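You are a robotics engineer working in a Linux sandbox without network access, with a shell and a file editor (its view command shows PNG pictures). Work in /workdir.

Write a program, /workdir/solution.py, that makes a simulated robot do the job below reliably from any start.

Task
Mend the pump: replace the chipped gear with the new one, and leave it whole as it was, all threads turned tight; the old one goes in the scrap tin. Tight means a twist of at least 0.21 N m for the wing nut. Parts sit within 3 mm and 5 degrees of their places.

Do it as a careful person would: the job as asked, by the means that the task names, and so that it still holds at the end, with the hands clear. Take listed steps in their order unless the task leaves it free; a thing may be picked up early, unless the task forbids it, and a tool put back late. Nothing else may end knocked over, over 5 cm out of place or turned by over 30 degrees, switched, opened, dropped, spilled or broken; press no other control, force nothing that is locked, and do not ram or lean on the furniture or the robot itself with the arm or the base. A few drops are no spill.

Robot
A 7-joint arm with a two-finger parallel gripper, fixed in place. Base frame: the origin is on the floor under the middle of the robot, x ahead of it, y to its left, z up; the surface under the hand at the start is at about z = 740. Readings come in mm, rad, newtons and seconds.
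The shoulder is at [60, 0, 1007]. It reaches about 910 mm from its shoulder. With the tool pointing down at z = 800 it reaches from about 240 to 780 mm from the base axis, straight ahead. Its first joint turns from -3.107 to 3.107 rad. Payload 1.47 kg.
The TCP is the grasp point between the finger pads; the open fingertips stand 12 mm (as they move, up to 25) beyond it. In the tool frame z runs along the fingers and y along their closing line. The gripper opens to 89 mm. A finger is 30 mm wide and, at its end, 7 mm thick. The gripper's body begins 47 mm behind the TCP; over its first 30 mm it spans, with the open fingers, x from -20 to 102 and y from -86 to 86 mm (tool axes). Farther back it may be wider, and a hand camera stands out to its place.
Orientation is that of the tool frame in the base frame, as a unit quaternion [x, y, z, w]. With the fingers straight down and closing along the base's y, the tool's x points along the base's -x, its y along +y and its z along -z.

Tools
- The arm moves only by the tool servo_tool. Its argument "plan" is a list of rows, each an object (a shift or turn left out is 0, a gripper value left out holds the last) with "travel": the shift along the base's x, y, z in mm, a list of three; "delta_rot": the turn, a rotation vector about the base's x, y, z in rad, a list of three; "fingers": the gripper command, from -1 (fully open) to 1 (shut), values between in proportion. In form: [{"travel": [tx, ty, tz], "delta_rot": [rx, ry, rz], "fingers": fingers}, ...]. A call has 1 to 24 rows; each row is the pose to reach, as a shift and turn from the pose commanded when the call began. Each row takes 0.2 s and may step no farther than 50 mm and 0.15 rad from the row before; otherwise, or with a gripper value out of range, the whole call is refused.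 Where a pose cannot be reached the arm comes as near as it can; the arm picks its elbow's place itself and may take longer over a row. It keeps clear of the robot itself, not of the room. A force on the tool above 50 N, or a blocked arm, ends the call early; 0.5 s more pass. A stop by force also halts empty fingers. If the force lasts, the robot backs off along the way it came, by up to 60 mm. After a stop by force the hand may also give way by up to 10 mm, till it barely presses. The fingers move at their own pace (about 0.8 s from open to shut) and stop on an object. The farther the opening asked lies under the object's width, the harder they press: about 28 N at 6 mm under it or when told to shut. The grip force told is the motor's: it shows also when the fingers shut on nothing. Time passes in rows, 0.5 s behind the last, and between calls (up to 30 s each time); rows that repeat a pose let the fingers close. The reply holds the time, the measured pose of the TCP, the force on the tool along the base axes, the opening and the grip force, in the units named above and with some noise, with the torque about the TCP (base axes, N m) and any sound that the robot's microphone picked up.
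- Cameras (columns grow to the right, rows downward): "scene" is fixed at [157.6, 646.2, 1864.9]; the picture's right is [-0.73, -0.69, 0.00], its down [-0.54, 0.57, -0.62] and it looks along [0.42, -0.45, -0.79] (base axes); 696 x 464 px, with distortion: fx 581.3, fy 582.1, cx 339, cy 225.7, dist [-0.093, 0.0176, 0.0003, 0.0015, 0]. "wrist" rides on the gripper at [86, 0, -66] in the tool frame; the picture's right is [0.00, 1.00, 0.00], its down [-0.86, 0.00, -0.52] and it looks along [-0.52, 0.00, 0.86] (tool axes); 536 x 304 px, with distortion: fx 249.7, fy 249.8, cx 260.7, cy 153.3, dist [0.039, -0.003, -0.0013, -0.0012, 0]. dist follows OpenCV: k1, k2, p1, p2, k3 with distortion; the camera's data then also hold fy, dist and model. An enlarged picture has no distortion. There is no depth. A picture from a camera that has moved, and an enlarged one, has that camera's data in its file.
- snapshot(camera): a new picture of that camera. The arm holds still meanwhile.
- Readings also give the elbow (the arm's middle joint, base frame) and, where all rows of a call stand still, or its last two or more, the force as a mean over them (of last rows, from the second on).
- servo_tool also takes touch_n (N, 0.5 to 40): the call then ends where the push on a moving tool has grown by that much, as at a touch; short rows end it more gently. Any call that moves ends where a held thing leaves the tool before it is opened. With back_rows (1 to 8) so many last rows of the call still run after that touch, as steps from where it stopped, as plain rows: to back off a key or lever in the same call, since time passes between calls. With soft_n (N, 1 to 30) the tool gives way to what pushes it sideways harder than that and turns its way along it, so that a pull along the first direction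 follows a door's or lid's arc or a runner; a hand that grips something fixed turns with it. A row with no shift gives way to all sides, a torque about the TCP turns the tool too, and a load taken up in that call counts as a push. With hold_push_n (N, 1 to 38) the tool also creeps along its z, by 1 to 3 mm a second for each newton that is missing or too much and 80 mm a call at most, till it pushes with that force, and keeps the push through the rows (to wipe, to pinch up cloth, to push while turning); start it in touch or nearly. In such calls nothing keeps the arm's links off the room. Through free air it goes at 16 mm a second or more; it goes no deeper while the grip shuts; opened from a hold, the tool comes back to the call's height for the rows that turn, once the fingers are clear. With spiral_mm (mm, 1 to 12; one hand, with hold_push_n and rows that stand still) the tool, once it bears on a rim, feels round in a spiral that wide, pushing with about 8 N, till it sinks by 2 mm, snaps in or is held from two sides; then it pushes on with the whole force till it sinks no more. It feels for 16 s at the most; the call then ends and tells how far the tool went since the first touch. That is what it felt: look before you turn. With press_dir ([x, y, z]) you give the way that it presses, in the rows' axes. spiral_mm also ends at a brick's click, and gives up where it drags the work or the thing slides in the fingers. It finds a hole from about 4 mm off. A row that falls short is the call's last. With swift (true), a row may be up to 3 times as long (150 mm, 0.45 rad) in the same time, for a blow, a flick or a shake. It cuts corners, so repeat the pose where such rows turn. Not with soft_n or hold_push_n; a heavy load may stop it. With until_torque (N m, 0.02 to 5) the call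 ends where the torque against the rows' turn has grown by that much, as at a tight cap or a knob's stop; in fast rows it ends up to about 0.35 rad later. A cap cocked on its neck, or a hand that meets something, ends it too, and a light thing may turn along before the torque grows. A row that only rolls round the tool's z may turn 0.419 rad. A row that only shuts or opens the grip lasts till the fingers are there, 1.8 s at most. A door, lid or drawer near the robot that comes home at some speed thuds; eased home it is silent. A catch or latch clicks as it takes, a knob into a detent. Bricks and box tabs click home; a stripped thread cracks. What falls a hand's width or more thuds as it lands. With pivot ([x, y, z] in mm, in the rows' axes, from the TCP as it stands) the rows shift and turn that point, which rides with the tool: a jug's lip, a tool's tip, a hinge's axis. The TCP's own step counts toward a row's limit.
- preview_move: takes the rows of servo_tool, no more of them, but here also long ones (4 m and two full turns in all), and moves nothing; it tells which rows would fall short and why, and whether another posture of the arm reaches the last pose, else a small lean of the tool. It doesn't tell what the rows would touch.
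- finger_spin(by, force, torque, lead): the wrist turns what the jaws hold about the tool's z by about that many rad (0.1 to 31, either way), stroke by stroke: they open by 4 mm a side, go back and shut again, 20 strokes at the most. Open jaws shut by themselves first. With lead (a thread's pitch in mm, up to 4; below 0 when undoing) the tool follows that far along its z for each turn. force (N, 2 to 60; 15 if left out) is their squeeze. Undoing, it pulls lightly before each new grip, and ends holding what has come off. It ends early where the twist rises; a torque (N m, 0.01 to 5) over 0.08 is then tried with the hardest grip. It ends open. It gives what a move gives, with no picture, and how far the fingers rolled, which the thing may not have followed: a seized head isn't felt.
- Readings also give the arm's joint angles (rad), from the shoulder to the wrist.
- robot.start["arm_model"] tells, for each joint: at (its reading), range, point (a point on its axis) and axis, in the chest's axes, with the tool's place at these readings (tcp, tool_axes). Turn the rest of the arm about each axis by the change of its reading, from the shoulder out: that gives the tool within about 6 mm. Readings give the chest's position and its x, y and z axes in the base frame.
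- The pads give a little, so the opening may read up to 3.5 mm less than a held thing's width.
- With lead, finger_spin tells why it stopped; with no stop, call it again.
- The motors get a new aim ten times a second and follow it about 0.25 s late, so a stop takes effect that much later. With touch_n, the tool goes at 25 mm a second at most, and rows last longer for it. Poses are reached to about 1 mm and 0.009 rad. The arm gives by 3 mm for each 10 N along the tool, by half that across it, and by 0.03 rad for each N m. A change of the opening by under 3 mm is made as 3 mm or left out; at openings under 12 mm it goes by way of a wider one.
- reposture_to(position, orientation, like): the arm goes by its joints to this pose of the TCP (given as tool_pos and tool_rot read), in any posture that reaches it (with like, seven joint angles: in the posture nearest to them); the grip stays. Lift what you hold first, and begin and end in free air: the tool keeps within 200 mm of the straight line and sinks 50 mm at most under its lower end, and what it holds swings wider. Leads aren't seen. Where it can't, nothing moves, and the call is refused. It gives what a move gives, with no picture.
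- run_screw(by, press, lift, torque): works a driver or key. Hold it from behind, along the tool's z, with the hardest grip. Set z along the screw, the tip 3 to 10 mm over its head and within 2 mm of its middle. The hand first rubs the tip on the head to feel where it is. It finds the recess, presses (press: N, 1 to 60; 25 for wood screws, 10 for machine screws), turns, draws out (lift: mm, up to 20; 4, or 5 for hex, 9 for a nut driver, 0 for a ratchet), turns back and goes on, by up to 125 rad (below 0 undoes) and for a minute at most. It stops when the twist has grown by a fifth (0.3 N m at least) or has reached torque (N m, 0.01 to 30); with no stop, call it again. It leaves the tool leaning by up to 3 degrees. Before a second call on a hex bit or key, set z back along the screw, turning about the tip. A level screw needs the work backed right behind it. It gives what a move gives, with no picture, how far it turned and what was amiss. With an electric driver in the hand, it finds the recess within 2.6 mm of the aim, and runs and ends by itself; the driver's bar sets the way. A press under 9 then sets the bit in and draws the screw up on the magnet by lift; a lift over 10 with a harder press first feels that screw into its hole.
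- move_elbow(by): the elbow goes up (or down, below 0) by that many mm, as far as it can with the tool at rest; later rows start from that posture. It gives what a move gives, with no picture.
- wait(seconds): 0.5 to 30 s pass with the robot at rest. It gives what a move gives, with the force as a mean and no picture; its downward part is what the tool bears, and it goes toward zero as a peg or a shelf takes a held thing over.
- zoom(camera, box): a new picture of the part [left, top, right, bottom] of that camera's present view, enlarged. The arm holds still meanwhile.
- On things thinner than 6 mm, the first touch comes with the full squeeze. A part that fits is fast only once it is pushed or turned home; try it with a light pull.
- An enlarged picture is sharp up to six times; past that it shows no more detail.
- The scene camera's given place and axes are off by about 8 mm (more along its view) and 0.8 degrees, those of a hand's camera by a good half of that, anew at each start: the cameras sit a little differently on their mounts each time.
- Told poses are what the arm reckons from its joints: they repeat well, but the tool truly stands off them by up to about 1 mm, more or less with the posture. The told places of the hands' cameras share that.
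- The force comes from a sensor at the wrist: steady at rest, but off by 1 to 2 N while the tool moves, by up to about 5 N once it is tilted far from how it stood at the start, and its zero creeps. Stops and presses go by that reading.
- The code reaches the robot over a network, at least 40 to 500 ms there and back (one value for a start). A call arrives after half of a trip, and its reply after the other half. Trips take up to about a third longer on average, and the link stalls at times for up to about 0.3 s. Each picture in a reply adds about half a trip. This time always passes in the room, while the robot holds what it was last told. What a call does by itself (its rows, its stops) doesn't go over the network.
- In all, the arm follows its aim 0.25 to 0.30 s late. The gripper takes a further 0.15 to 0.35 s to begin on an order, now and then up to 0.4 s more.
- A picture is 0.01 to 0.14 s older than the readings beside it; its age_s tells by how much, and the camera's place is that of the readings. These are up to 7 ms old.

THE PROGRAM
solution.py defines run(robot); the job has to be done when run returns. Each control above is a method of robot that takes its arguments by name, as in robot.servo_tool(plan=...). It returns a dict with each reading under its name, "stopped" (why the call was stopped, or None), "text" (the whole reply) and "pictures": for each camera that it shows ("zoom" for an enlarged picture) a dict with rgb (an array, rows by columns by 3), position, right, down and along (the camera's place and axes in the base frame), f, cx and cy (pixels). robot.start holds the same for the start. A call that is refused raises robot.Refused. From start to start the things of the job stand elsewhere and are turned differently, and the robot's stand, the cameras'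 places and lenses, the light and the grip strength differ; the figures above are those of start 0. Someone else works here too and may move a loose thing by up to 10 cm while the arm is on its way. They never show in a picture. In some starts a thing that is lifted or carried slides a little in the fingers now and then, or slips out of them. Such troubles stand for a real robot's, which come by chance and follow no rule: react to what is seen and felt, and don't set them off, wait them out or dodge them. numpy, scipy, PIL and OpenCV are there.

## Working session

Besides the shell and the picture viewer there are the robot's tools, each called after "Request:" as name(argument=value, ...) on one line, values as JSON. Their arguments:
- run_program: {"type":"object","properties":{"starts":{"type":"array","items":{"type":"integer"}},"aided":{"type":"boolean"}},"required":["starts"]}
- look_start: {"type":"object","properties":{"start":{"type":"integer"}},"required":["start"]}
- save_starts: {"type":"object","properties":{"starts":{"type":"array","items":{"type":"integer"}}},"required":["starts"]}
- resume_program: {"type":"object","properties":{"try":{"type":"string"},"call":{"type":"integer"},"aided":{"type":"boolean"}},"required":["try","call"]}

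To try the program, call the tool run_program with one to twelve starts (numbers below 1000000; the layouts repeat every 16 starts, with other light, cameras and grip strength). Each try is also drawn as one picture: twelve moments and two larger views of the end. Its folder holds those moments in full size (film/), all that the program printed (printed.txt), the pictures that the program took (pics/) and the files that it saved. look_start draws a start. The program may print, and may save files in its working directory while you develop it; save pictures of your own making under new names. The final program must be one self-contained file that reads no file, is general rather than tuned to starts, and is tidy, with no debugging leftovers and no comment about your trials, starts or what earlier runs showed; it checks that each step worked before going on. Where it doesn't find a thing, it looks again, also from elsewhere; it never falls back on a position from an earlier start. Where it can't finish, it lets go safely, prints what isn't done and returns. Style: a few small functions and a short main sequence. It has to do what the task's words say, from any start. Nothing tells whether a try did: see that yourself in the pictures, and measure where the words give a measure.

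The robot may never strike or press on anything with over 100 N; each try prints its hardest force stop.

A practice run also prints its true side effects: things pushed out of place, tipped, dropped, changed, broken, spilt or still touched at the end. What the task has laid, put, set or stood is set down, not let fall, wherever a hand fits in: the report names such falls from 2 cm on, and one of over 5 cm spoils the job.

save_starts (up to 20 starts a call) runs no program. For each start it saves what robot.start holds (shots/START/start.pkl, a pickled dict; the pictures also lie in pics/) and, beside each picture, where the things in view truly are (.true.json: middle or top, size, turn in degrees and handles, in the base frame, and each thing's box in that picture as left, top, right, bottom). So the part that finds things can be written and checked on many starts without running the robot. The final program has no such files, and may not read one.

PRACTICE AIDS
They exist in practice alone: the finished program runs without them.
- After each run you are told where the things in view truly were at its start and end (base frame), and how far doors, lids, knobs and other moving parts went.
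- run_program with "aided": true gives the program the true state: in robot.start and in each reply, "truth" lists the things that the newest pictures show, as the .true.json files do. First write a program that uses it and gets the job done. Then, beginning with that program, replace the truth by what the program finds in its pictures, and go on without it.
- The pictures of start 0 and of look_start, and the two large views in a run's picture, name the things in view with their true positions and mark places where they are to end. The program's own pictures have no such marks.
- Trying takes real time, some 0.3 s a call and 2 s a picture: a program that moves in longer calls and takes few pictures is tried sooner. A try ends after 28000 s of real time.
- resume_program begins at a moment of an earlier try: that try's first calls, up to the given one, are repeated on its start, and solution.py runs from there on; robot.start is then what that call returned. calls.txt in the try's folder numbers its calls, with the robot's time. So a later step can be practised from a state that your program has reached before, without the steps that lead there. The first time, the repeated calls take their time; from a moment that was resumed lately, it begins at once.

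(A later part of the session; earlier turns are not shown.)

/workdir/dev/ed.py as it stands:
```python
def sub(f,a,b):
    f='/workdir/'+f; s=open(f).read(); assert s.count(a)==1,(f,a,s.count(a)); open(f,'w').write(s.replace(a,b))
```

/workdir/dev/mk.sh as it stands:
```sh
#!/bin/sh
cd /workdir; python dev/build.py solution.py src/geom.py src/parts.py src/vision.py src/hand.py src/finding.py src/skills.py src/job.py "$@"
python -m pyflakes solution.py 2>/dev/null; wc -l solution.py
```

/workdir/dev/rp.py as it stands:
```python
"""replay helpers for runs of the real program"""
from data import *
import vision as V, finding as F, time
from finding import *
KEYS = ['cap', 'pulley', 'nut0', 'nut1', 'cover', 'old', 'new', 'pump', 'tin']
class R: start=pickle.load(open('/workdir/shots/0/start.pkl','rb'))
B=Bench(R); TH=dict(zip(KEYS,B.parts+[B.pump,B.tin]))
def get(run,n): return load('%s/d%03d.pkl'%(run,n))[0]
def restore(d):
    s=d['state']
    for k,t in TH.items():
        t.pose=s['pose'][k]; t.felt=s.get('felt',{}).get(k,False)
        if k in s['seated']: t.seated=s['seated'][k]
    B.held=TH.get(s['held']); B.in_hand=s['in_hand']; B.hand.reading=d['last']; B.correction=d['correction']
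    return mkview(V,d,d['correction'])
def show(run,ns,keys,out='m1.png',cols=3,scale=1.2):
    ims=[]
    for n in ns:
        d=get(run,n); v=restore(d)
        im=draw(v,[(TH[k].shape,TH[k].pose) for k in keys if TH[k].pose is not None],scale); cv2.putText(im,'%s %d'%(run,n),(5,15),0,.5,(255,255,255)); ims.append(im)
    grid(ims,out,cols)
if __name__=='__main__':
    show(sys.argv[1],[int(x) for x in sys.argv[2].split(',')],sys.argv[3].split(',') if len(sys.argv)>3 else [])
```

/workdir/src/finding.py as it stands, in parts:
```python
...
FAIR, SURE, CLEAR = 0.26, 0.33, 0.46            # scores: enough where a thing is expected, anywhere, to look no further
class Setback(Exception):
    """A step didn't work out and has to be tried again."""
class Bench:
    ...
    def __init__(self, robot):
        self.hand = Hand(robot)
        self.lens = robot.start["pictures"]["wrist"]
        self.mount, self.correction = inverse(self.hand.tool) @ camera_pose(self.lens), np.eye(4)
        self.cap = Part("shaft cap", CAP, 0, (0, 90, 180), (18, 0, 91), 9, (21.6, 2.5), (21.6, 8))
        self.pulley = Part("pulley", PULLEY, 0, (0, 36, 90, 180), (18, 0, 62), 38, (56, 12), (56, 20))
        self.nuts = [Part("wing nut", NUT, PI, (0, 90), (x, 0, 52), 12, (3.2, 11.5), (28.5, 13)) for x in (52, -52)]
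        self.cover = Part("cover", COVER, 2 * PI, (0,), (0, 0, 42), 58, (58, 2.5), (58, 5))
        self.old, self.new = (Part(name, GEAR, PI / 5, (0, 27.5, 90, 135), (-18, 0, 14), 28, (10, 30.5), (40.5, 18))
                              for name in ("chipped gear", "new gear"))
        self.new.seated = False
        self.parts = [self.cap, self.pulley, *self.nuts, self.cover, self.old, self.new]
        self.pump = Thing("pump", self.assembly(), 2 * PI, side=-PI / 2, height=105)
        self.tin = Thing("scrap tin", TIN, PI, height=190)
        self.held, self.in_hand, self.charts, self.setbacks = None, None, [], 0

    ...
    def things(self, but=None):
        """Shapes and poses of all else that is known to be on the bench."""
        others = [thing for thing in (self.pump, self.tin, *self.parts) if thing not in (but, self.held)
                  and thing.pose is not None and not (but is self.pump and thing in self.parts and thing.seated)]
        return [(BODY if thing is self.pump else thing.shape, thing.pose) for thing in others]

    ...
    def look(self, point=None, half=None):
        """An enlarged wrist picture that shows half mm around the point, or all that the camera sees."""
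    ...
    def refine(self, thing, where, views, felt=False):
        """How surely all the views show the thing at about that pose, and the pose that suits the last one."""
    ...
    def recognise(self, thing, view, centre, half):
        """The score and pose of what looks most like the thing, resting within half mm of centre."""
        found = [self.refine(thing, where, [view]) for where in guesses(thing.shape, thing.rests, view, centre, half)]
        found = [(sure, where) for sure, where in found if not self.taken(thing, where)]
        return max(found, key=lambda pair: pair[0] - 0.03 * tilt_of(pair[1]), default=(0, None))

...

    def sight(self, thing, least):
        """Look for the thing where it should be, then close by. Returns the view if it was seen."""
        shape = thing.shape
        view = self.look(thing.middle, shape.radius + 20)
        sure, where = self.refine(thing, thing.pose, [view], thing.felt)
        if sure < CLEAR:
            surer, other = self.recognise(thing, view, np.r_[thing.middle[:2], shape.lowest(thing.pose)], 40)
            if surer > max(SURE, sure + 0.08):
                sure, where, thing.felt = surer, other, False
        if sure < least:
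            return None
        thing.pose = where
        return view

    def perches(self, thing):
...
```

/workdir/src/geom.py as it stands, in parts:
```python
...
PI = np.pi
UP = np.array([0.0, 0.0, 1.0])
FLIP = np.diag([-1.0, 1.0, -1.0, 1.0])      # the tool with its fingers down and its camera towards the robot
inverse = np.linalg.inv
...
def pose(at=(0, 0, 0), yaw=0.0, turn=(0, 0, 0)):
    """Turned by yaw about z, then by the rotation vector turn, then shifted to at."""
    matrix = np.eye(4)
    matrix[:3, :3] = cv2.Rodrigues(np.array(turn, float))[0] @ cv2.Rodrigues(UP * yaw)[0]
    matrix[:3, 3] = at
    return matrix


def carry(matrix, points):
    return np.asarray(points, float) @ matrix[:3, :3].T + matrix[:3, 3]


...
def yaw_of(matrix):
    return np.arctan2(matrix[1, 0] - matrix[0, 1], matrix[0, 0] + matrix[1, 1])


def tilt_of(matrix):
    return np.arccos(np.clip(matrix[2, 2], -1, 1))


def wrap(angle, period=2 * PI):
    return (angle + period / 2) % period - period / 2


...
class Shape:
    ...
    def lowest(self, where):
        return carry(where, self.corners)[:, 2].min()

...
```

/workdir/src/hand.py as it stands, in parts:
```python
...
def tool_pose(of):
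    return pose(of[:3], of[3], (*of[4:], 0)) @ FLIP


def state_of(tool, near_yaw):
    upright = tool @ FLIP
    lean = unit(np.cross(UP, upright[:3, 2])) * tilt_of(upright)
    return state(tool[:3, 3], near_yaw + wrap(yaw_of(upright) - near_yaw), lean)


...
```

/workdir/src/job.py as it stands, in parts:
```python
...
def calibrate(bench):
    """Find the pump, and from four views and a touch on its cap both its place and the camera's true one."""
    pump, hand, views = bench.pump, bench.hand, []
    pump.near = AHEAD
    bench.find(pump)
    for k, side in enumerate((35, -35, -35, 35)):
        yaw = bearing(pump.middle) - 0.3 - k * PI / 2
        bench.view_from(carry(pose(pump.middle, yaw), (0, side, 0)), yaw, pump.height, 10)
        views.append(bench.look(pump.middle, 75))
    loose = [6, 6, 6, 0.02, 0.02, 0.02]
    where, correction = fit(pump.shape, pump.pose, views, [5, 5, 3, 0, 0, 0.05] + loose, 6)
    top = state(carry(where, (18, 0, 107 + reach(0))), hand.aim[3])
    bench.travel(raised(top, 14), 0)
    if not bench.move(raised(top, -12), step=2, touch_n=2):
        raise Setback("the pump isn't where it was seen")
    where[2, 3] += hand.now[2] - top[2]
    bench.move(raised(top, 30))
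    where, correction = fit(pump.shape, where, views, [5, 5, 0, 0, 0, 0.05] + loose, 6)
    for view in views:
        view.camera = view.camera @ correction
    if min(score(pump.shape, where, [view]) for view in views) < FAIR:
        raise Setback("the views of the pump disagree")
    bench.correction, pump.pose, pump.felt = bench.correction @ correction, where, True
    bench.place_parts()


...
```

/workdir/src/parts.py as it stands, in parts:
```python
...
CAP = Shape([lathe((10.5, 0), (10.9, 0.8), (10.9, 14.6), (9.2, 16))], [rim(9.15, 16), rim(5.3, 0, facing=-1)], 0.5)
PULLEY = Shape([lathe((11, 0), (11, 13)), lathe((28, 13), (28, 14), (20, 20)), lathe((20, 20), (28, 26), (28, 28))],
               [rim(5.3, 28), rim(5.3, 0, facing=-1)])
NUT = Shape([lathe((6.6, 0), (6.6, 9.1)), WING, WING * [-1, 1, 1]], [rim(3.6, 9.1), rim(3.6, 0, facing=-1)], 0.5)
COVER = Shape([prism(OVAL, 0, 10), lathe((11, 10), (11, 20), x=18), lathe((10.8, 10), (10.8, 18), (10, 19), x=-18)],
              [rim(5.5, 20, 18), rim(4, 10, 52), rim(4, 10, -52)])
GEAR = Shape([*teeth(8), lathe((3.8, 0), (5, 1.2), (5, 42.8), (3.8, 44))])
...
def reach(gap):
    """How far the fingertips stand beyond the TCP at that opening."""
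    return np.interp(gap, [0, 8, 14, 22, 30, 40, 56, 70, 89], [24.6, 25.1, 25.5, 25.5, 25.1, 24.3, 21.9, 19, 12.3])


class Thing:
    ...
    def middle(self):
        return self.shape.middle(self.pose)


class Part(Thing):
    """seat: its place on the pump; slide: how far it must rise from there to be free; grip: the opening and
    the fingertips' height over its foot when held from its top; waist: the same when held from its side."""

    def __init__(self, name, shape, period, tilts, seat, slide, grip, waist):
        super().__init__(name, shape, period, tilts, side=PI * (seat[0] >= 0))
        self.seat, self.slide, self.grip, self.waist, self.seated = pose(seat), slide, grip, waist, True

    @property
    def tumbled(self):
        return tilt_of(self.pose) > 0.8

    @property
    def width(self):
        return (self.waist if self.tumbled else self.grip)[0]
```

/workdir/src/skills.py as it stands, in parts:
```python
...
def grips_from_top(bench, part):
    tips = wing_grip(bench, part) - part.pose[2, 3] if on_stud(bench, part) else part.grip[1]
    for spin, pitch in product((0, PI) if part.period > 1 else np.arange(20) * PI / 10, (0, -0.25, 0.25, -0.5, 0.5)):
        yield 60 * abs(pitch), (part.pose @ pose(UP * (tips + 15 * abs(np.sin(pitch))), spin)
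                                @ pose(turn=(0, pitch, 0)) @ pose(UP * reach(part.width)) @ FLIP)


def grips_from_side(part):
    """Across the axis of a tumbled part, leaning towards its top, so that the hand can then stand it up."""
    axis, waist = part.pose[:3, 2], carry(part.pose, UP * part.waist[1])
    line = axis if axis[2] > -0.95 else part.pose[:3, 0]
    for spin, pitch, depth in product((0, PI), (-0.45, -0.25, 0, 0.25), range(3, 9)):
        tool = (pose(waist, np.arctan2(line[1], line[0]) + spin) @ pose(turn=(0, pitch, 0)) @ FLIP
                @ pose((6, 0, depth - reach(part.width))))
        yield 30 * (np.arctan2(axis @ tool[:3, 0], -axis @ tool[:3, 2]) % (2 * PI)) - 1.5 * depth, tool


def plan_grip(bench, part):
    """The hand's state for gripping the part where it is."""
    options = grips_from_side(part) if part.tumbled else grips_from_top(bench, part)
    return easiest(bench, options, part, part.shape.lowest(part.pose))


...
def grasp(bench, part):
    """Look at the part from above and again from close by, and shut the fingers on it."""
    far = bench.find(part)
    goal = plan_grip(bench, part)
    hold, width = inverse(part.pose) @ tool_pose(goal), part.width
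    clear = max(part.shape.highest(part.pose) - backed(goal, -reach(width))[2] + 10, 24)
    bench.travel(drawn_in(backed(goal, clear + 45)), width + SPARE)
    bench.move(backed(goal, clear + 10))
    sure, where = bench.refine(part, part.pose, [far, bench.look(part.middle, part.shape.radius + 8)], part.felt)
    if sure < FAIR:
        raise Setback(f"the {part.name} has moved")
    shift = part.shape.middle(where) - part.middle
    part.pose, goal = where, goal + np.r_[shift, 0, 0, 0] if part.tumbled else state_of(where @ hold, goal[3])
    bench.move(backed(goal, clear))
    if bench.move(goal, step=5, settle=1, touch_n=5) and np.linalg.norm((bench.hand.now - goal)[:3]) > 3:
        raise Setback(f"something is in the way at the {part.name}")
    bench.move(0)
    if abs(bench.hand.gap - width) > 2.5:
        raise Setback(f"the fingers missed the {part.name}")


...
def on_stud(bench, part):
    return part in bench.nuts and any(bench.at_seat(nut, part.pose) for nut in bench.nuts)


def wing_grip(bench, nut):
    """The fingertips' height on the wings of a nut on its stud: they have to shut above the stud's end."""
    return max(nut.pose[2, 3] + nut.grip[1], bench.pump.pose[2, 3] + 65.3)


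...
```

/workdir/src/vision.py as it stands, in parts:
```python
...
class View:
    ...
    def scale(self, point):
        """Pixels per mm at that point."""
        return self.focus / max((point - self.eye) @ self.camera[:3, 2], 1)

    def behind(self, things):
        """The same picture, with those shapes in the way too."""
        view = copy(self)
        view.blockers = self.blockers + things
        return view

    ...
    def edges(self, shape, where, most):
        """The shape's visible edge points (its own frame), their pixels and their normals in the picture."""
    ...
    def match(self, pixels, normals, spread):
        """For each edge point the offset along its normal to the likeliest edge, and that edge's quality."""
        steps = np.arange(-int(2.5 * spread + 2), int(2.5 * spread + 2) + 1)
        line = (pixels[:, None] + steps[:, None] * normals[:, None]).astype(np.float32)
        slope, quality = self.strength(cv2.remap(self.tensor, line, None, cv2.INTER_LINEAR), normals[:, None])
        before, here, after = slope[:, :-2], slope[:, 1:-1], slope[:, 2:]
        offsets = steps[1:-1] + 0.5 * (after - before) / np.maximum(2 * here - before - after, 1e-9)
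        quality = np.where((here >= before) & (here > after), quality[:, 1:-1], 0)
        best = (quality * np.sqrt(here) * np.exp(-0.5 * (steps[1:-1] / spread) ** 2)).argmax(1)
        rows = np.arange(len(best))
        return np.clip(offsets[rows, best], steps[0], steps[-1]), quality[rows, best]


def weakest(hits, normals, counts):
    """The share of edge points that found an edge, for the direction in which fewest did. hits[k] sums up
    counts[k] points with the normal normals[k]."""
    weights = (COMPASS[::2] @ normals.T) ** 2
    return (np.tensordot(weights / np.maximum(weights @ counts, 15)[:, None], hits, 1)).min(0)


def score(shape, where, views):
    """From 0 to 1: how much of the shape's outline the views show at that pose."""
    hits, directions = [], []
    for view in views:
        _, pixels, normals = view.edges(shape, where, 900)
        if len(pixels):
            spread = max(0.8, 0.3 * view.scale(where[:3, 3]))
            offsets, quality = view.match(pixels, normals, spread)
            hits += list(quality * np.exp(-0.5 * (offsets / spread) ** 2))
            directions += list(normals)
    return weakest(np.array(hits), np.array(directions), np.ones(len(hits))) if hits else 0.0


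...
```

```bash
cd /workdir/dev; export PYTHONDONTWRITEBYTECODE=1; cp -r ../src src_v2; cat > e1.py <<'E'
from ed import sub
s=open('/workdir/src/parts.py').read()
s=s[:s.index('class Part(Thing)')]+'''class Part(Thing):
    """seat: its place on the pump; slide: how far it must rise from there to be free; grips: for each tilt that
    it can rest at, its width between the fingers and the height over its foot at which they take it."""

    def __init__(self, name, shape, period, seat, slide, grips):
        super().__init__(name, shape, period, grips, side=PI * (seat[0] >= 0))
        self.seat, self.slide, self.grips, self.seated = pose(seat), slide, grips, True

    @property
    def tilt(self):
        return min(self.grips, key=lambda tilt: abs(np.radians(tilt) - tilt_of(self.pose)))

    @property
    def width(self):
        return self.grips[self.tilt][0]

    @property
    def waist(self):
        return self.grips[self.tilt][1]

    def reversed(self, where):
        """The pose in which it would look much the same, end for end, or None if it can't rest so."""
        if 90 in self.grips and any(abs(np.radians(180 - tilt) - tilt_of(where)) < 0.2 for tilt in self.grips):
            return where @ pose(UP * 2 * self.grips[90][1], turn=(PI, 0, 0))
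        return None
'''
s=s.replace('''        return self.shape.middle(self.pose)

''','''        return self.shape.middle(self.pose)

    def alike(self, where, other):
        """Of the poses in which it looks as it does at where, the nearest to the other."""
        spin = yaw_of(inverse(where) @ other)
        return where @ pose(yaw=spin - (wrap(spin, self.period) if self.period else 0))

''')
open('/workdir/src/parts.py','w').write(s)
sub('src/finding.py','''        self.cap = Part("shaft cap", CAP, 0, (0, 90, 180), (18, 0, 91), 9, (21.6, 2.5), (21.6, 8))
        self.pulley = Part("pulley", PULLEY, 0, (0, 36, 90, 180), (18, 0, 62), 38, (56, 12), (56, 20))
        self.nuts = [Part("wing nut", NUT, PI, (0, 90), (x, 0, 52), 12, (3.2, 11.5), (28.5, 13)) for x in (52, -52)]
        self.cover = Part("cover", COVER, 2 * PI, (0,), (0, 0, 42), 58, (58, 2.5), (58, 5))
        self.old, self.new = (Part(name, GEAR, PI / 5, (0, 27.5, 90, 135), (-18, 0, 14), 28, (10, 30.5), (40.5, 18))
                              for name in ("chipped gear", "new gear"))
''','''        self.cap = Part("shaft cap", CAP, 0, (18, 0, 91), 9, {0: (21.6, 2.5), 90: (21.6, 8), 180: (21.6, 3.5)})
        self.pulley = Part("pulley", PULLEY, 0, (18, 0, 62), 38,
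                           {0: (56, 12), 36: (56, 12), 90: (56, 20.5), 180: (56, 13.5)})
        self.nuts = [Part("wing nut", NUT, PI, (x, 0, 52), 12, {0: (3.2, 11.5), 90: (28.5, 13), 180: (13.2, 3.5)})
                     for x in (52, -52)]
        self.cover = Part("cover", COVER, 2 * PI, (0, 0, 42), 58, {0: (58, 2.5)})
        self.old, self.new = (Part(name, GEAR, PI / 5, (-18, 0, 14), 28,
                                   {0: (10, 30.5), 27.5: (10, 30.5), 90: (40.5, 18), 135: (40.5, 18)})
                              for name in ("chipped gear", "new gear"))
''')
sub('src/finding.py','''    def sight(self, thing, least):
        """Look for the thing where it should be, then close by. Returns the view if it was seen."""
        shape = thing.shape
        view = self.look(thing.middle, shape.radius + 20)
        sure, where = self.refine(thing, thing.pose, [view], thing.felt)
        if sure < CLEAR:
            surer, other = self.recognise(thing, view, np.r_[thing.middle[:2], shape.lowest(thing.pose)], 40)
            if surer > max(SURE, sure + 0.08):
                sure, where, thing.felt = surer, other, False
        if sure < least:
            return None
        thing.pose = where
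        return view
''','''    def which_end(self, part, sure, where, view):
        """The score and pose of the part as found or end for end, going by the edges in which the two differ."""
        other = part.reversed(where)
        if other is not None:
            surer, other = self.refine(part, other, [view])
            view = view.behind(self.things(part))
            if surer > FAIR and telling(part.shape, other, where, view) > telling(part.shape, where, other, view):
                return surer, other
        return sure, where

    def sight(self, thing, least, *earlier):
        """Look for the thing where it should be, then close by. Returns the view if it was seen."""
        shape = thing.shape
        view = self.look(thing.middle, shape.radius + (10 if earlier else 20))
        sure, where = self.refine(thing, thing.pose, [*earlier, view], thing.felt)
        if sure < CLEAR or thing in self.parts and not thing.felt:
            surer, other = self.recognise(thing, view, np.r_[thing.middle[:2], shape.lowest(thing.pose)], 40)
            if surer > max(SURE, sure + 0.08):
                sure, where, thing.felt = surer, thing.alike(other, thing.pose), False
        if thing in self.parts and not thing.felt:
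            sure, where = self.which_end(thing, sure, where, view)
        if sure < least:
            return None
        thing.pose = where
        return view
''')
sub('src/vision.py','''        return np.clip(offsets[rows, best], steps[0], steps[-1]), quality[rows, best]

''','''        return np.clip(offsets[rows, best], steps[0], steps[-1]), quality[rows, best]

    def hits(self, shape, where):
        """For each visible edge point of the shape: from 0 to 1 how well it meets an edge, its pixel, its normal."""
        _, pixels, normals = self.edges(shape, where, 900)
        spread = max(0.8, 0.3 * self.scale(where[:3, 3]))
        offsets, quality = self.match(pixels, normals, spread) if len(pixels) else np.zeros((2, 0))
        return quality * np.exp(-0.5 * (offsets / spread) ** 2), pixels, normals

''')
sub('src/vision.py','''def score(shape, where, views):
    """From 0 to 1: how much of the shape's outline the views show at that pose."""
    hits, directions = [], []
    for view in views:
        _, pixels, normals = view.edges(shape, where, 900)
        if len(pixels):
            spread = max(0.8, 0.3 * view.scale(where[:3, 3]))
            offsets, quality = view.match(pixels, normals, spread)
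            hits += list(quality * np.exp(-0.5 * (offsets / spread) ** 2))
            directions += list(normals)
    return weakest(np.array(hits), np.array(directions), np.ones(len(hits))) if hits else 0.0
''','''def score(shape, where, view):
    """From 0 to 1: how much of the shape's outline the view shows at that pose."""
    hits, _, normals = view.hits(shape, where)
    return weakest(hits, normals, np.ones(len(hits)))


def telling(shape, where, other, view):
    """From 0 to 1: how well the view shows the edges that the shape has at that pose, and not at the other."""
    hits, pixels, _ = view.hits(shape, where)
    own = KDTree(view.edges(shape, other, 2000)[1]).query(pixels)[0] > view.scale(where[:3, 3])
    return (hits[own].sum() + 4) / (own.sum() + 16)
''')
import re
for f in ('finding','skills','job'):
    p='/workdir/src/%s.py'%f; s=open(p).read()
    s=re.sub(r'score\(([\w.]+), (\w+), \[view\]\)',r'score(\1, \2, view)',s); open(p,'w').write(s)
sub('src/skills.py','on_stud(bench, part) else part.grip[1]','on_stud(bench, part) else part.waist')
sub('src/skills.py','nut.pose[2, 3] + nut.grip[1]','nut.pose[2, 3] + nut.waist')
sub('src/skills.py','''carry(part.pose, UP * part.waist[1])''','''carry(part.pose, UP * part.waist)''')
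sub('src/skills.py','''    for spin, pitch, depth in product((0, PI), (-0.45, -0.25, 0, 0.25), range(3, 9)):
        tool = (pose(waist, np.arctan2(line[1], line[0]) + spin) @ pose(turn=(0, pitch, 0)) @ FLIP
                @ pose((6, 0, depth - reach(part.width))))
        yield 30 * (np.arctan2(axis @ tool[:3, 0], -axis @ tool[:3, 2]) % (2 * PI)) - 1.5 * depth, tool
''','''    spins = np.arange(12) * PI / 6 if part.tilt == 180 and not part.period else (0, PI)
    for spin, pitch, aside, depth in product(spins, (-0.5, -0.25, 0, 0.25), (6, 2), range(3, 9)):
        tool = (pose(waist, np.arctan2(line[1], line[0]) + spin) @ pose(turn=(0, pitch, 0)) @ FLIP
                @ pose((aside, 0, depth - reach(part.width))))
        askew = np.arctan2(axis @ tool[:3, 0], -axis @ tool[:3, 2]) % (2 * PI)
        yield (90 if part.tilt > 90 else 30) * askew - 1.5 * depth - aside, tool
''')
sub('src/skills.py','grips_from_side(part) if part.tumbled else','grips_from_side(part) if part.tilt >= 90 else')
sub('src/skills.py','''    goal = plan_grip(bench, part)
    hold, width = inverse(part.pose) @ tool_pose(goal), part.width
''','''    goal, before, width = plan_grip(bench, part), part.pose, part.width
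''')
sub('src/skills.py','''    sure, where = bench.refine(part, part.pose, [far, bench.look(part.middle, part.shape.radius + 8)], part.felt)
    if sure < FAIR:
        raise Setback(f"the {part.name} has moved")
    shift = part.shape.middle(where) - part.middle
    part.pose, goal = where, goal + np.r_[shift, 0, 0, 0] if part.tumbled else state_of(where @ hold, goal[3])
''','''    seen = bench.sight(part, FAIR, far)
    change, shift = part.pose @ inverse(before), part.middle - part.shape.middle(before)
    if not seen or np.linalg.norm(shift) > 12 or Rotation.from_matrix(change[:3, :3]).magnitude() > 0.35:
        raise Setback(f"the {part.name} has moved")
    goal = goal + np.r_[shift, 0, 0, 0] if part.tilt >= 90 else state_of(change @ tool_pose(goal), goal[3])
''')
sub('src/job.py','[5, 5, 3, 0, 0, 0.05] + loose, 6)','[5, 5, 3, 0, 0, 0.05] + loose, 12)')
E
python e1.py; grep -n 'score(\|tumbled\|\.grip\b' ../src/*.py; cat t11.py
```

```text
../src/finding.py:118:        return min(score(shape, at, view) for at, view in zip(fits, views)), fits[-1]
../src/finding.py:220:        best = max(fits, key=lambda where: score(shape, where, view))
../src/finding.py:221:        if score(shape, best, view) > FAIR:
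../src/job.py:30:    if min(score(pump.shape, where, view) for view in views) < FAIR:
../src/skills.py:58:    """Across the axis of a tumbled part, leaning towards its top, so that the hand can then stand it up."""
../src/skills.py:231:    drive = max(fits, key=lambda where: score(DRIVE, where, view))
../src/vision.py:116:def score(shape, where, view):
from rp import *
import re,glob
def calviews(run):
    L=open(f'/workdir/runs/{run}/log.txt').read(); L=L[:L.index("'touch_n': 2}")]
    ns=re.findall(r'zoom d(\d+)',L)[-4:]; ds=[get(run,int(n)) for n in ns]; vs=[restore(d) for d in ds]
    return vs,ds
if __name__=='__main__':
  for f in sorted(glob.glob('/workdir/runs/01[78]_*')):
    run=f.split('/')[3]; vs,ds=calviews(run); t=tr(ds[0],'pump body')[0]; pump=B.pump; pump.shape=B.assembly()
    loose = [6, 6, 6, 0.02, 0.02, 0.02]
    out=[]
    for start in (6,10,15):
        w,c=fit(pump.shape,pump.pose,vs,[5,5,3,0,0,.05]+loose,start)
        ws=[copy(v) for v in vs]
        for v in ws: v.camera=v.camera@c
        out.append('%s %s'%((carry(w,(0,0,32))-t['centre']).round(1),[round(float(score(pump.shape,w,[v])),2) for v in ws]))
    print(run,(carry(pump.pose,(0,0,32))-t['centre']).round(1),*out,sep='\n   ')
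```

```bash
cd /workdir/dev; export PYTHONDONTWRITEBYTECODE=1; sed -i 's/score(pump.shape,w,\[v\])/score(pump.shape,w,v)/; s/(6,10,15)/(6,12)/; s/01\[78\]_/01[5678]_/' t11.py; python t11.py
```

```text
015_start0
   [ 5.   1.4 -8.7]
   [-0.4  0.3 -9.3] [0.44, 0.48, 0.4, 0.37]
   [-0.4  0.3 -9.3] [0.44, 0.48, 0.4, 0.37]
015_start1
   [-3.1  3.1 -1.2]
   [-0.8 -0.3 -1.4] [0.43, 0.47, 0.46, 0.42]
   [-0.8 -0.3 -1.4] [0.43, 0.47, 0.46, 0.42]
016_start0
   [ 4.9  1.4 -8.4]
   [-0.4  0.4 -8.7] [0.43, 0.44, 0.39, 0.37]
   [-0.4  0.4 -8.7] [0.43, 0.44, 0.39, 0.37]
016_start1
   [-1.7  3.4 -2.3]
   [-0.8 -0.2 -2.5] [0.43, 0.48, 0.47, 0.44]
   [-0.8 -0.2 -2.5] [0.43, 0.48, 0.47, 0.44]
016_start2
   [-0.   3.5  0.6]
   [1.1 0.4 0.7] [0.41, 0.41, 0.5, 0.42]
   [1.1 0.4 0.7] [0.41, 0.41, 0.5, 0.42]
016_start6
   [-3.4  1.4 -8.7]
   [-0.1  0.1 -9.2] [0.44, 0.51, 0.5, 0.39]
   [-0.1  0.1 -9.3] [0.44, 0.51, 0.5, 0.39]
017_start1
   [-2.3  1.9 -1.5]
   [-0.8 -0.1 -1.6] [0.43, 0.53, 0.5, 0.43]
   [-0.8 -0.1 -1.6] [0.43, 0.53, 0.5, 0.43]
017_start11
   [  7.2   2.9 -12.4]
   [  2.7   3.  -12.7] [0.48, 0.14, 0.07, 0.03]
   [ -0.2   0.5 -12.3] [0.46, 0.53, 0.44, 0.43]
017_start13
   [ 1.2  2.2 -3.4]
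   [ 0.6 -0.2 -3.4] [0.48, 0.52, 0.48, 0.46]
   [ 0.6 -0.2 -3.4] [0.48, 0.52, 0.48, 0.46]
017_start6
   [ -1.8   0.1 -10. ]
   [ -0.3   0.1 -10. ] [0.43, 0.52, 0.49, 0.41]
   [ -0.3   0.1 -10. ] [0.43, 0.52, 0.49, 0.41]
018_start60
   [-6.3 -8.4  2.7]
   [-7.2 -8.4  2.4] [0.45, 0.07, 0.06, 0.04]
   [-0.3 -0.6  2.6] [0.41, 0.47, 0.51, 0.41]
018_start61
   [ 4.5 -0.7 -4.3]
   [ 0.1 -0.5 -4.1] [0.48, 0.52, 0.49, 0.47]
   [ 0.1 -0.5 -4.1] [0.48, 0.52, 0.49, 0.47]
018_start62
   [ 2.1 -3.8  1.4]
   [0.1 0.6 1.7] [0.46, 0.51, 0.44, 0.42]
   [0.1 0.6 1.8] [0.46, 0.51, 0.44, 0.42]
018_start71
   [-3.9 -0.3  7.3]
   [-0.1  0.4  7.3] [0.45, 0.5, 0.53, 0.46]
   [-0.1  0.4  7.3] [0.45, 0.5, 0.53, 0.46]
```

```bash
cd /workdir; dev/mk.sh dev/dbg.py dev/drop.py
```

```text
1340 solution.py
```

Request:
run_program(starts=[63,64,65,66], aided=true)

```text
start 63: the program ran to its end; ended at 1114 s after 594 calls; force stops 0; side effects: gp keeper on the floor; picture: runs/019_start63/film.png
truly, at the start (base frame, mm): new gear middle [531.0, 35.0, 773.0], turned -4.0 degrees; pump cover middle [585.0, 280.0, 804.0], turned -90.0 degrees; belt pulley middle [585.0, 298.0, 828.0], turned -90.0 degrees; wing nut middle [585.0, 332.0, 813.0], turned -90.0 degrees; wing nut middle [585.0, 228.0, 813.0], turned -90.0 degrees; yellow shaft cap middle [585.0, 298.0, 851.0], turned -90.0 degrees; tin top [690.0, 30.0, 756.0], turned -90.0 degrees; pump body middle [585.0, 280.0, 784.0], turned -90.0 degrees; pump parts board middle [625.0, 280.0, 751.0], turned -90.0 degrees
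truly, at the end (base frame, mm): wing nut middle [493.0, 128.0, 761.0], turned -90.0 degrees; tin top [690.0, 30.0, 756.0], turned -90.0 degrees; pump body middle [585.0, 280.0, 784.0], turned -90.0 degrees; pump parts board middle [625.0, 280.0, 751.0], turned -90.0 degrees; scrap tin middle [690.0, 30.0, 767.0], turned -90.0 degrees; gear pump leaflet middle [897.0, 281.0, 873.0], turned -89.0 degrees
Setback: the shaft cap has moved.
Setback: the shaft cap has moved.
Setback: the shaft cap has moved.
Setback: the hand can't get there with the shaft cap.
Setback: the shaft cap has moved.
Setback: the hand can't get there with the shaft cap.
Setback: the shaft cap isn't to be seen.
Setback: the hand can't get there with the shaft cap.
Setback: the shaft cap has moved.
FAILED shaft cap

start 64: the program ran to its end; ended at 823 s after 453 calls; force stops 0; side effects: none; picture: runs/019_start64/film.png
truly, at the start (base frame, mm): new gear middle [545.0, -81.0, 774.0], turned -129.0 degrees; pump cover middle [585.0, 180.0, 804.0], turned -90.0 degrees; belt pulley middle [585.0, 198.0, 828.0], turned -90.0 degrees; wing nut middle [585.0, 232.0, 813.0], turned -90.0 degrees; wing nut middle [585.0, 128.0, 813.0], turned -90.0 degrees; yellow shaft cap middle [585.0, 198.0, 851.0], turned -90.0 degrees; tin top [690.0, -70.0, 756.0], turned -90.0 degrees; pump body middle [585.0, 180.0, 784.0], turned -90.0 degrees
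truly, at the end (base frame, mm): drive gear middle [584.0, 198.0, 809.0], turned -90.0 degrees; new gear middle [422.0, 92.0, 762.0], turned -72.0 degrees; pump cover middle [584.0, 180.0, 804.0], turned -90.0 degrees; belt pulley middle [393.0, 212.0, 754.0], turned 46.0 degrees; wing nut middle [503.0, 22.0, 761.0], turned 90.0 degrees; wing nut middle [585.0, 128.0, 813.0], turned -90.0 degrees; yellow shaft cap middle [533.0, 352.0, 760.0], turned -40.0 degrees; tin top [690.0, -70.0, 756.0], turned -90.0 degrees; pump body middle [584.0, 180.0, 784.0], turned -90.0 degrees; pump parts board middle [625.0, 180.0, 751.0], turned -90.0 degrees; scrap tin middle [690.0, -70.0, 767.0], turned -90.0 degrees; gear pump leaflet middle [893.0, 167.0, 873.0], turned -90.0 degrees

start 65: the program ran to its end; ended at 1641 s after 1102 calls; force stops 0; side effects: none; picture: runs/019_start65/film.png
truly, at the start (base frame, mm): new gear middle [553.0, 68.0, 773.0], turned 121.0 degrees; pump cover middle [635.0, 230.0, 804.0], turned -90.0 degrees; belt pulley middle [635.0, 248.0, 828.0], turned -90.0 degrees; wing nut middle [635.0, 282.0, 813.0], turned -90.0 degrees; wing nut middle [635.0, 178.0, 813.0], turned -90.0 degrees; yellow shaft cap middle [635.0, 248.0, 851.0], turned -90.0 degrees; tin top [740.0, -20.0, 756.0], turned -90.0 degrees
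truly, at the end (base frame, mm): drive gear middle [635.0, 248.0, 809.0], turned -90.0 degrees; new gear middle [455.0, 105.0, 762.0], turned 143.0 degrees; pump cover middle [635.0, 230.0, 804.0], turned -90.0 degrees; belt pulley middle [446.0, 235.0, 754.0], turned -120.0 degrees; wing nut middle [427.0, 380.0, 751.0], turned 151.0 degrees; wing nut middle [635.0, 178.0, 813.0], turned -90.0 degrees; yellow shaft cap middle [556.0, 395.0, 760.0], turned 112.0 degrees; tin top [759.0, -25.0, 756.0], turned -95.0 degrees; pump body middle [635.0, 230.0, 784.0], turned -90.0 degrees
Setback: the pulley has moved.
Setback: something is in the way at the wing nut.
Setback: something is in the way at the wing nut.
Setback: the wing nut isn't to be seen.
Setback: the wing nut isn't to be seen.
Setback: the wing nut isn't to be seen.
Setback: the wing nut has moved.
Setback: the wing nut isn't to be seen.
Setback: the wing nut isn't to be seen.
FAILED wing nut

start 66: the program ran to its end; ended at 840 s after 433 calls; force stops 0; side effects: none; picture: runs/019_start66/film.png
truly, at the start (base frame, mm): new gear middle [559.0, 151.0, 774.0], turned 44.0 degrees; pump cover middle [585.0, 280.0, 804.0], turned -90.0 degrees; belt pulley middle [585.0, 298.0, 828.0], turned -90.0 degrees; wing nut middle [585.0, 332.0, 813.0], turned -90.0 degrees; wing nut middle [585.0, 228.0, 813.0], turned -90.0 degrees; yellow shaft cap middle [585.0, 298.0, 851.0], turned -90.0 degrees; tin top [645.0, 37.0, 756.0], turned 86.0 degrees; pump body middle [585.0, 280.0, 784.0], turned -90.0 degrees; pump parts board middle [625.0, 280.0, 751.0], turned -90.0 degrees
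truly, at the end (base frame, mm): drive gear middle [584.0, 297.0, 809.0], turned -90.0 degrees; new gear middle [382.0, 151.0, 762.0], turned 109.0 degrees; pump cover middle [585.0, 280.0, 804.0], turned -90.0 degrees; belt pulley middle [402.0, 291.0, 754.0], turned 111.0 degrees; wing nut middle [492.0, 130.0, 761.0], turned -90.0 degrees; wing nut middle [585.0, 228.0, 813.0], turned -90.0 degrees; yellow shaft cap middle [512.0, 440.0, 760.0], turned -88.0 degrees; tin top [645.0, 37.0, 756.0], turned 86.0 degrees; pump body middle [585.0, 280.0, 784.0], turned -90.0 degrees; scrap tin middle [645.0, 37.0, 767.0], turned 86.0 degrees; pump parts board middle [625.0, 280.0, 751.0], turned -90.0 degrees; gear pump leaflet middle [895.0, 276.0, 873.0], turned -90.0 degrees
```

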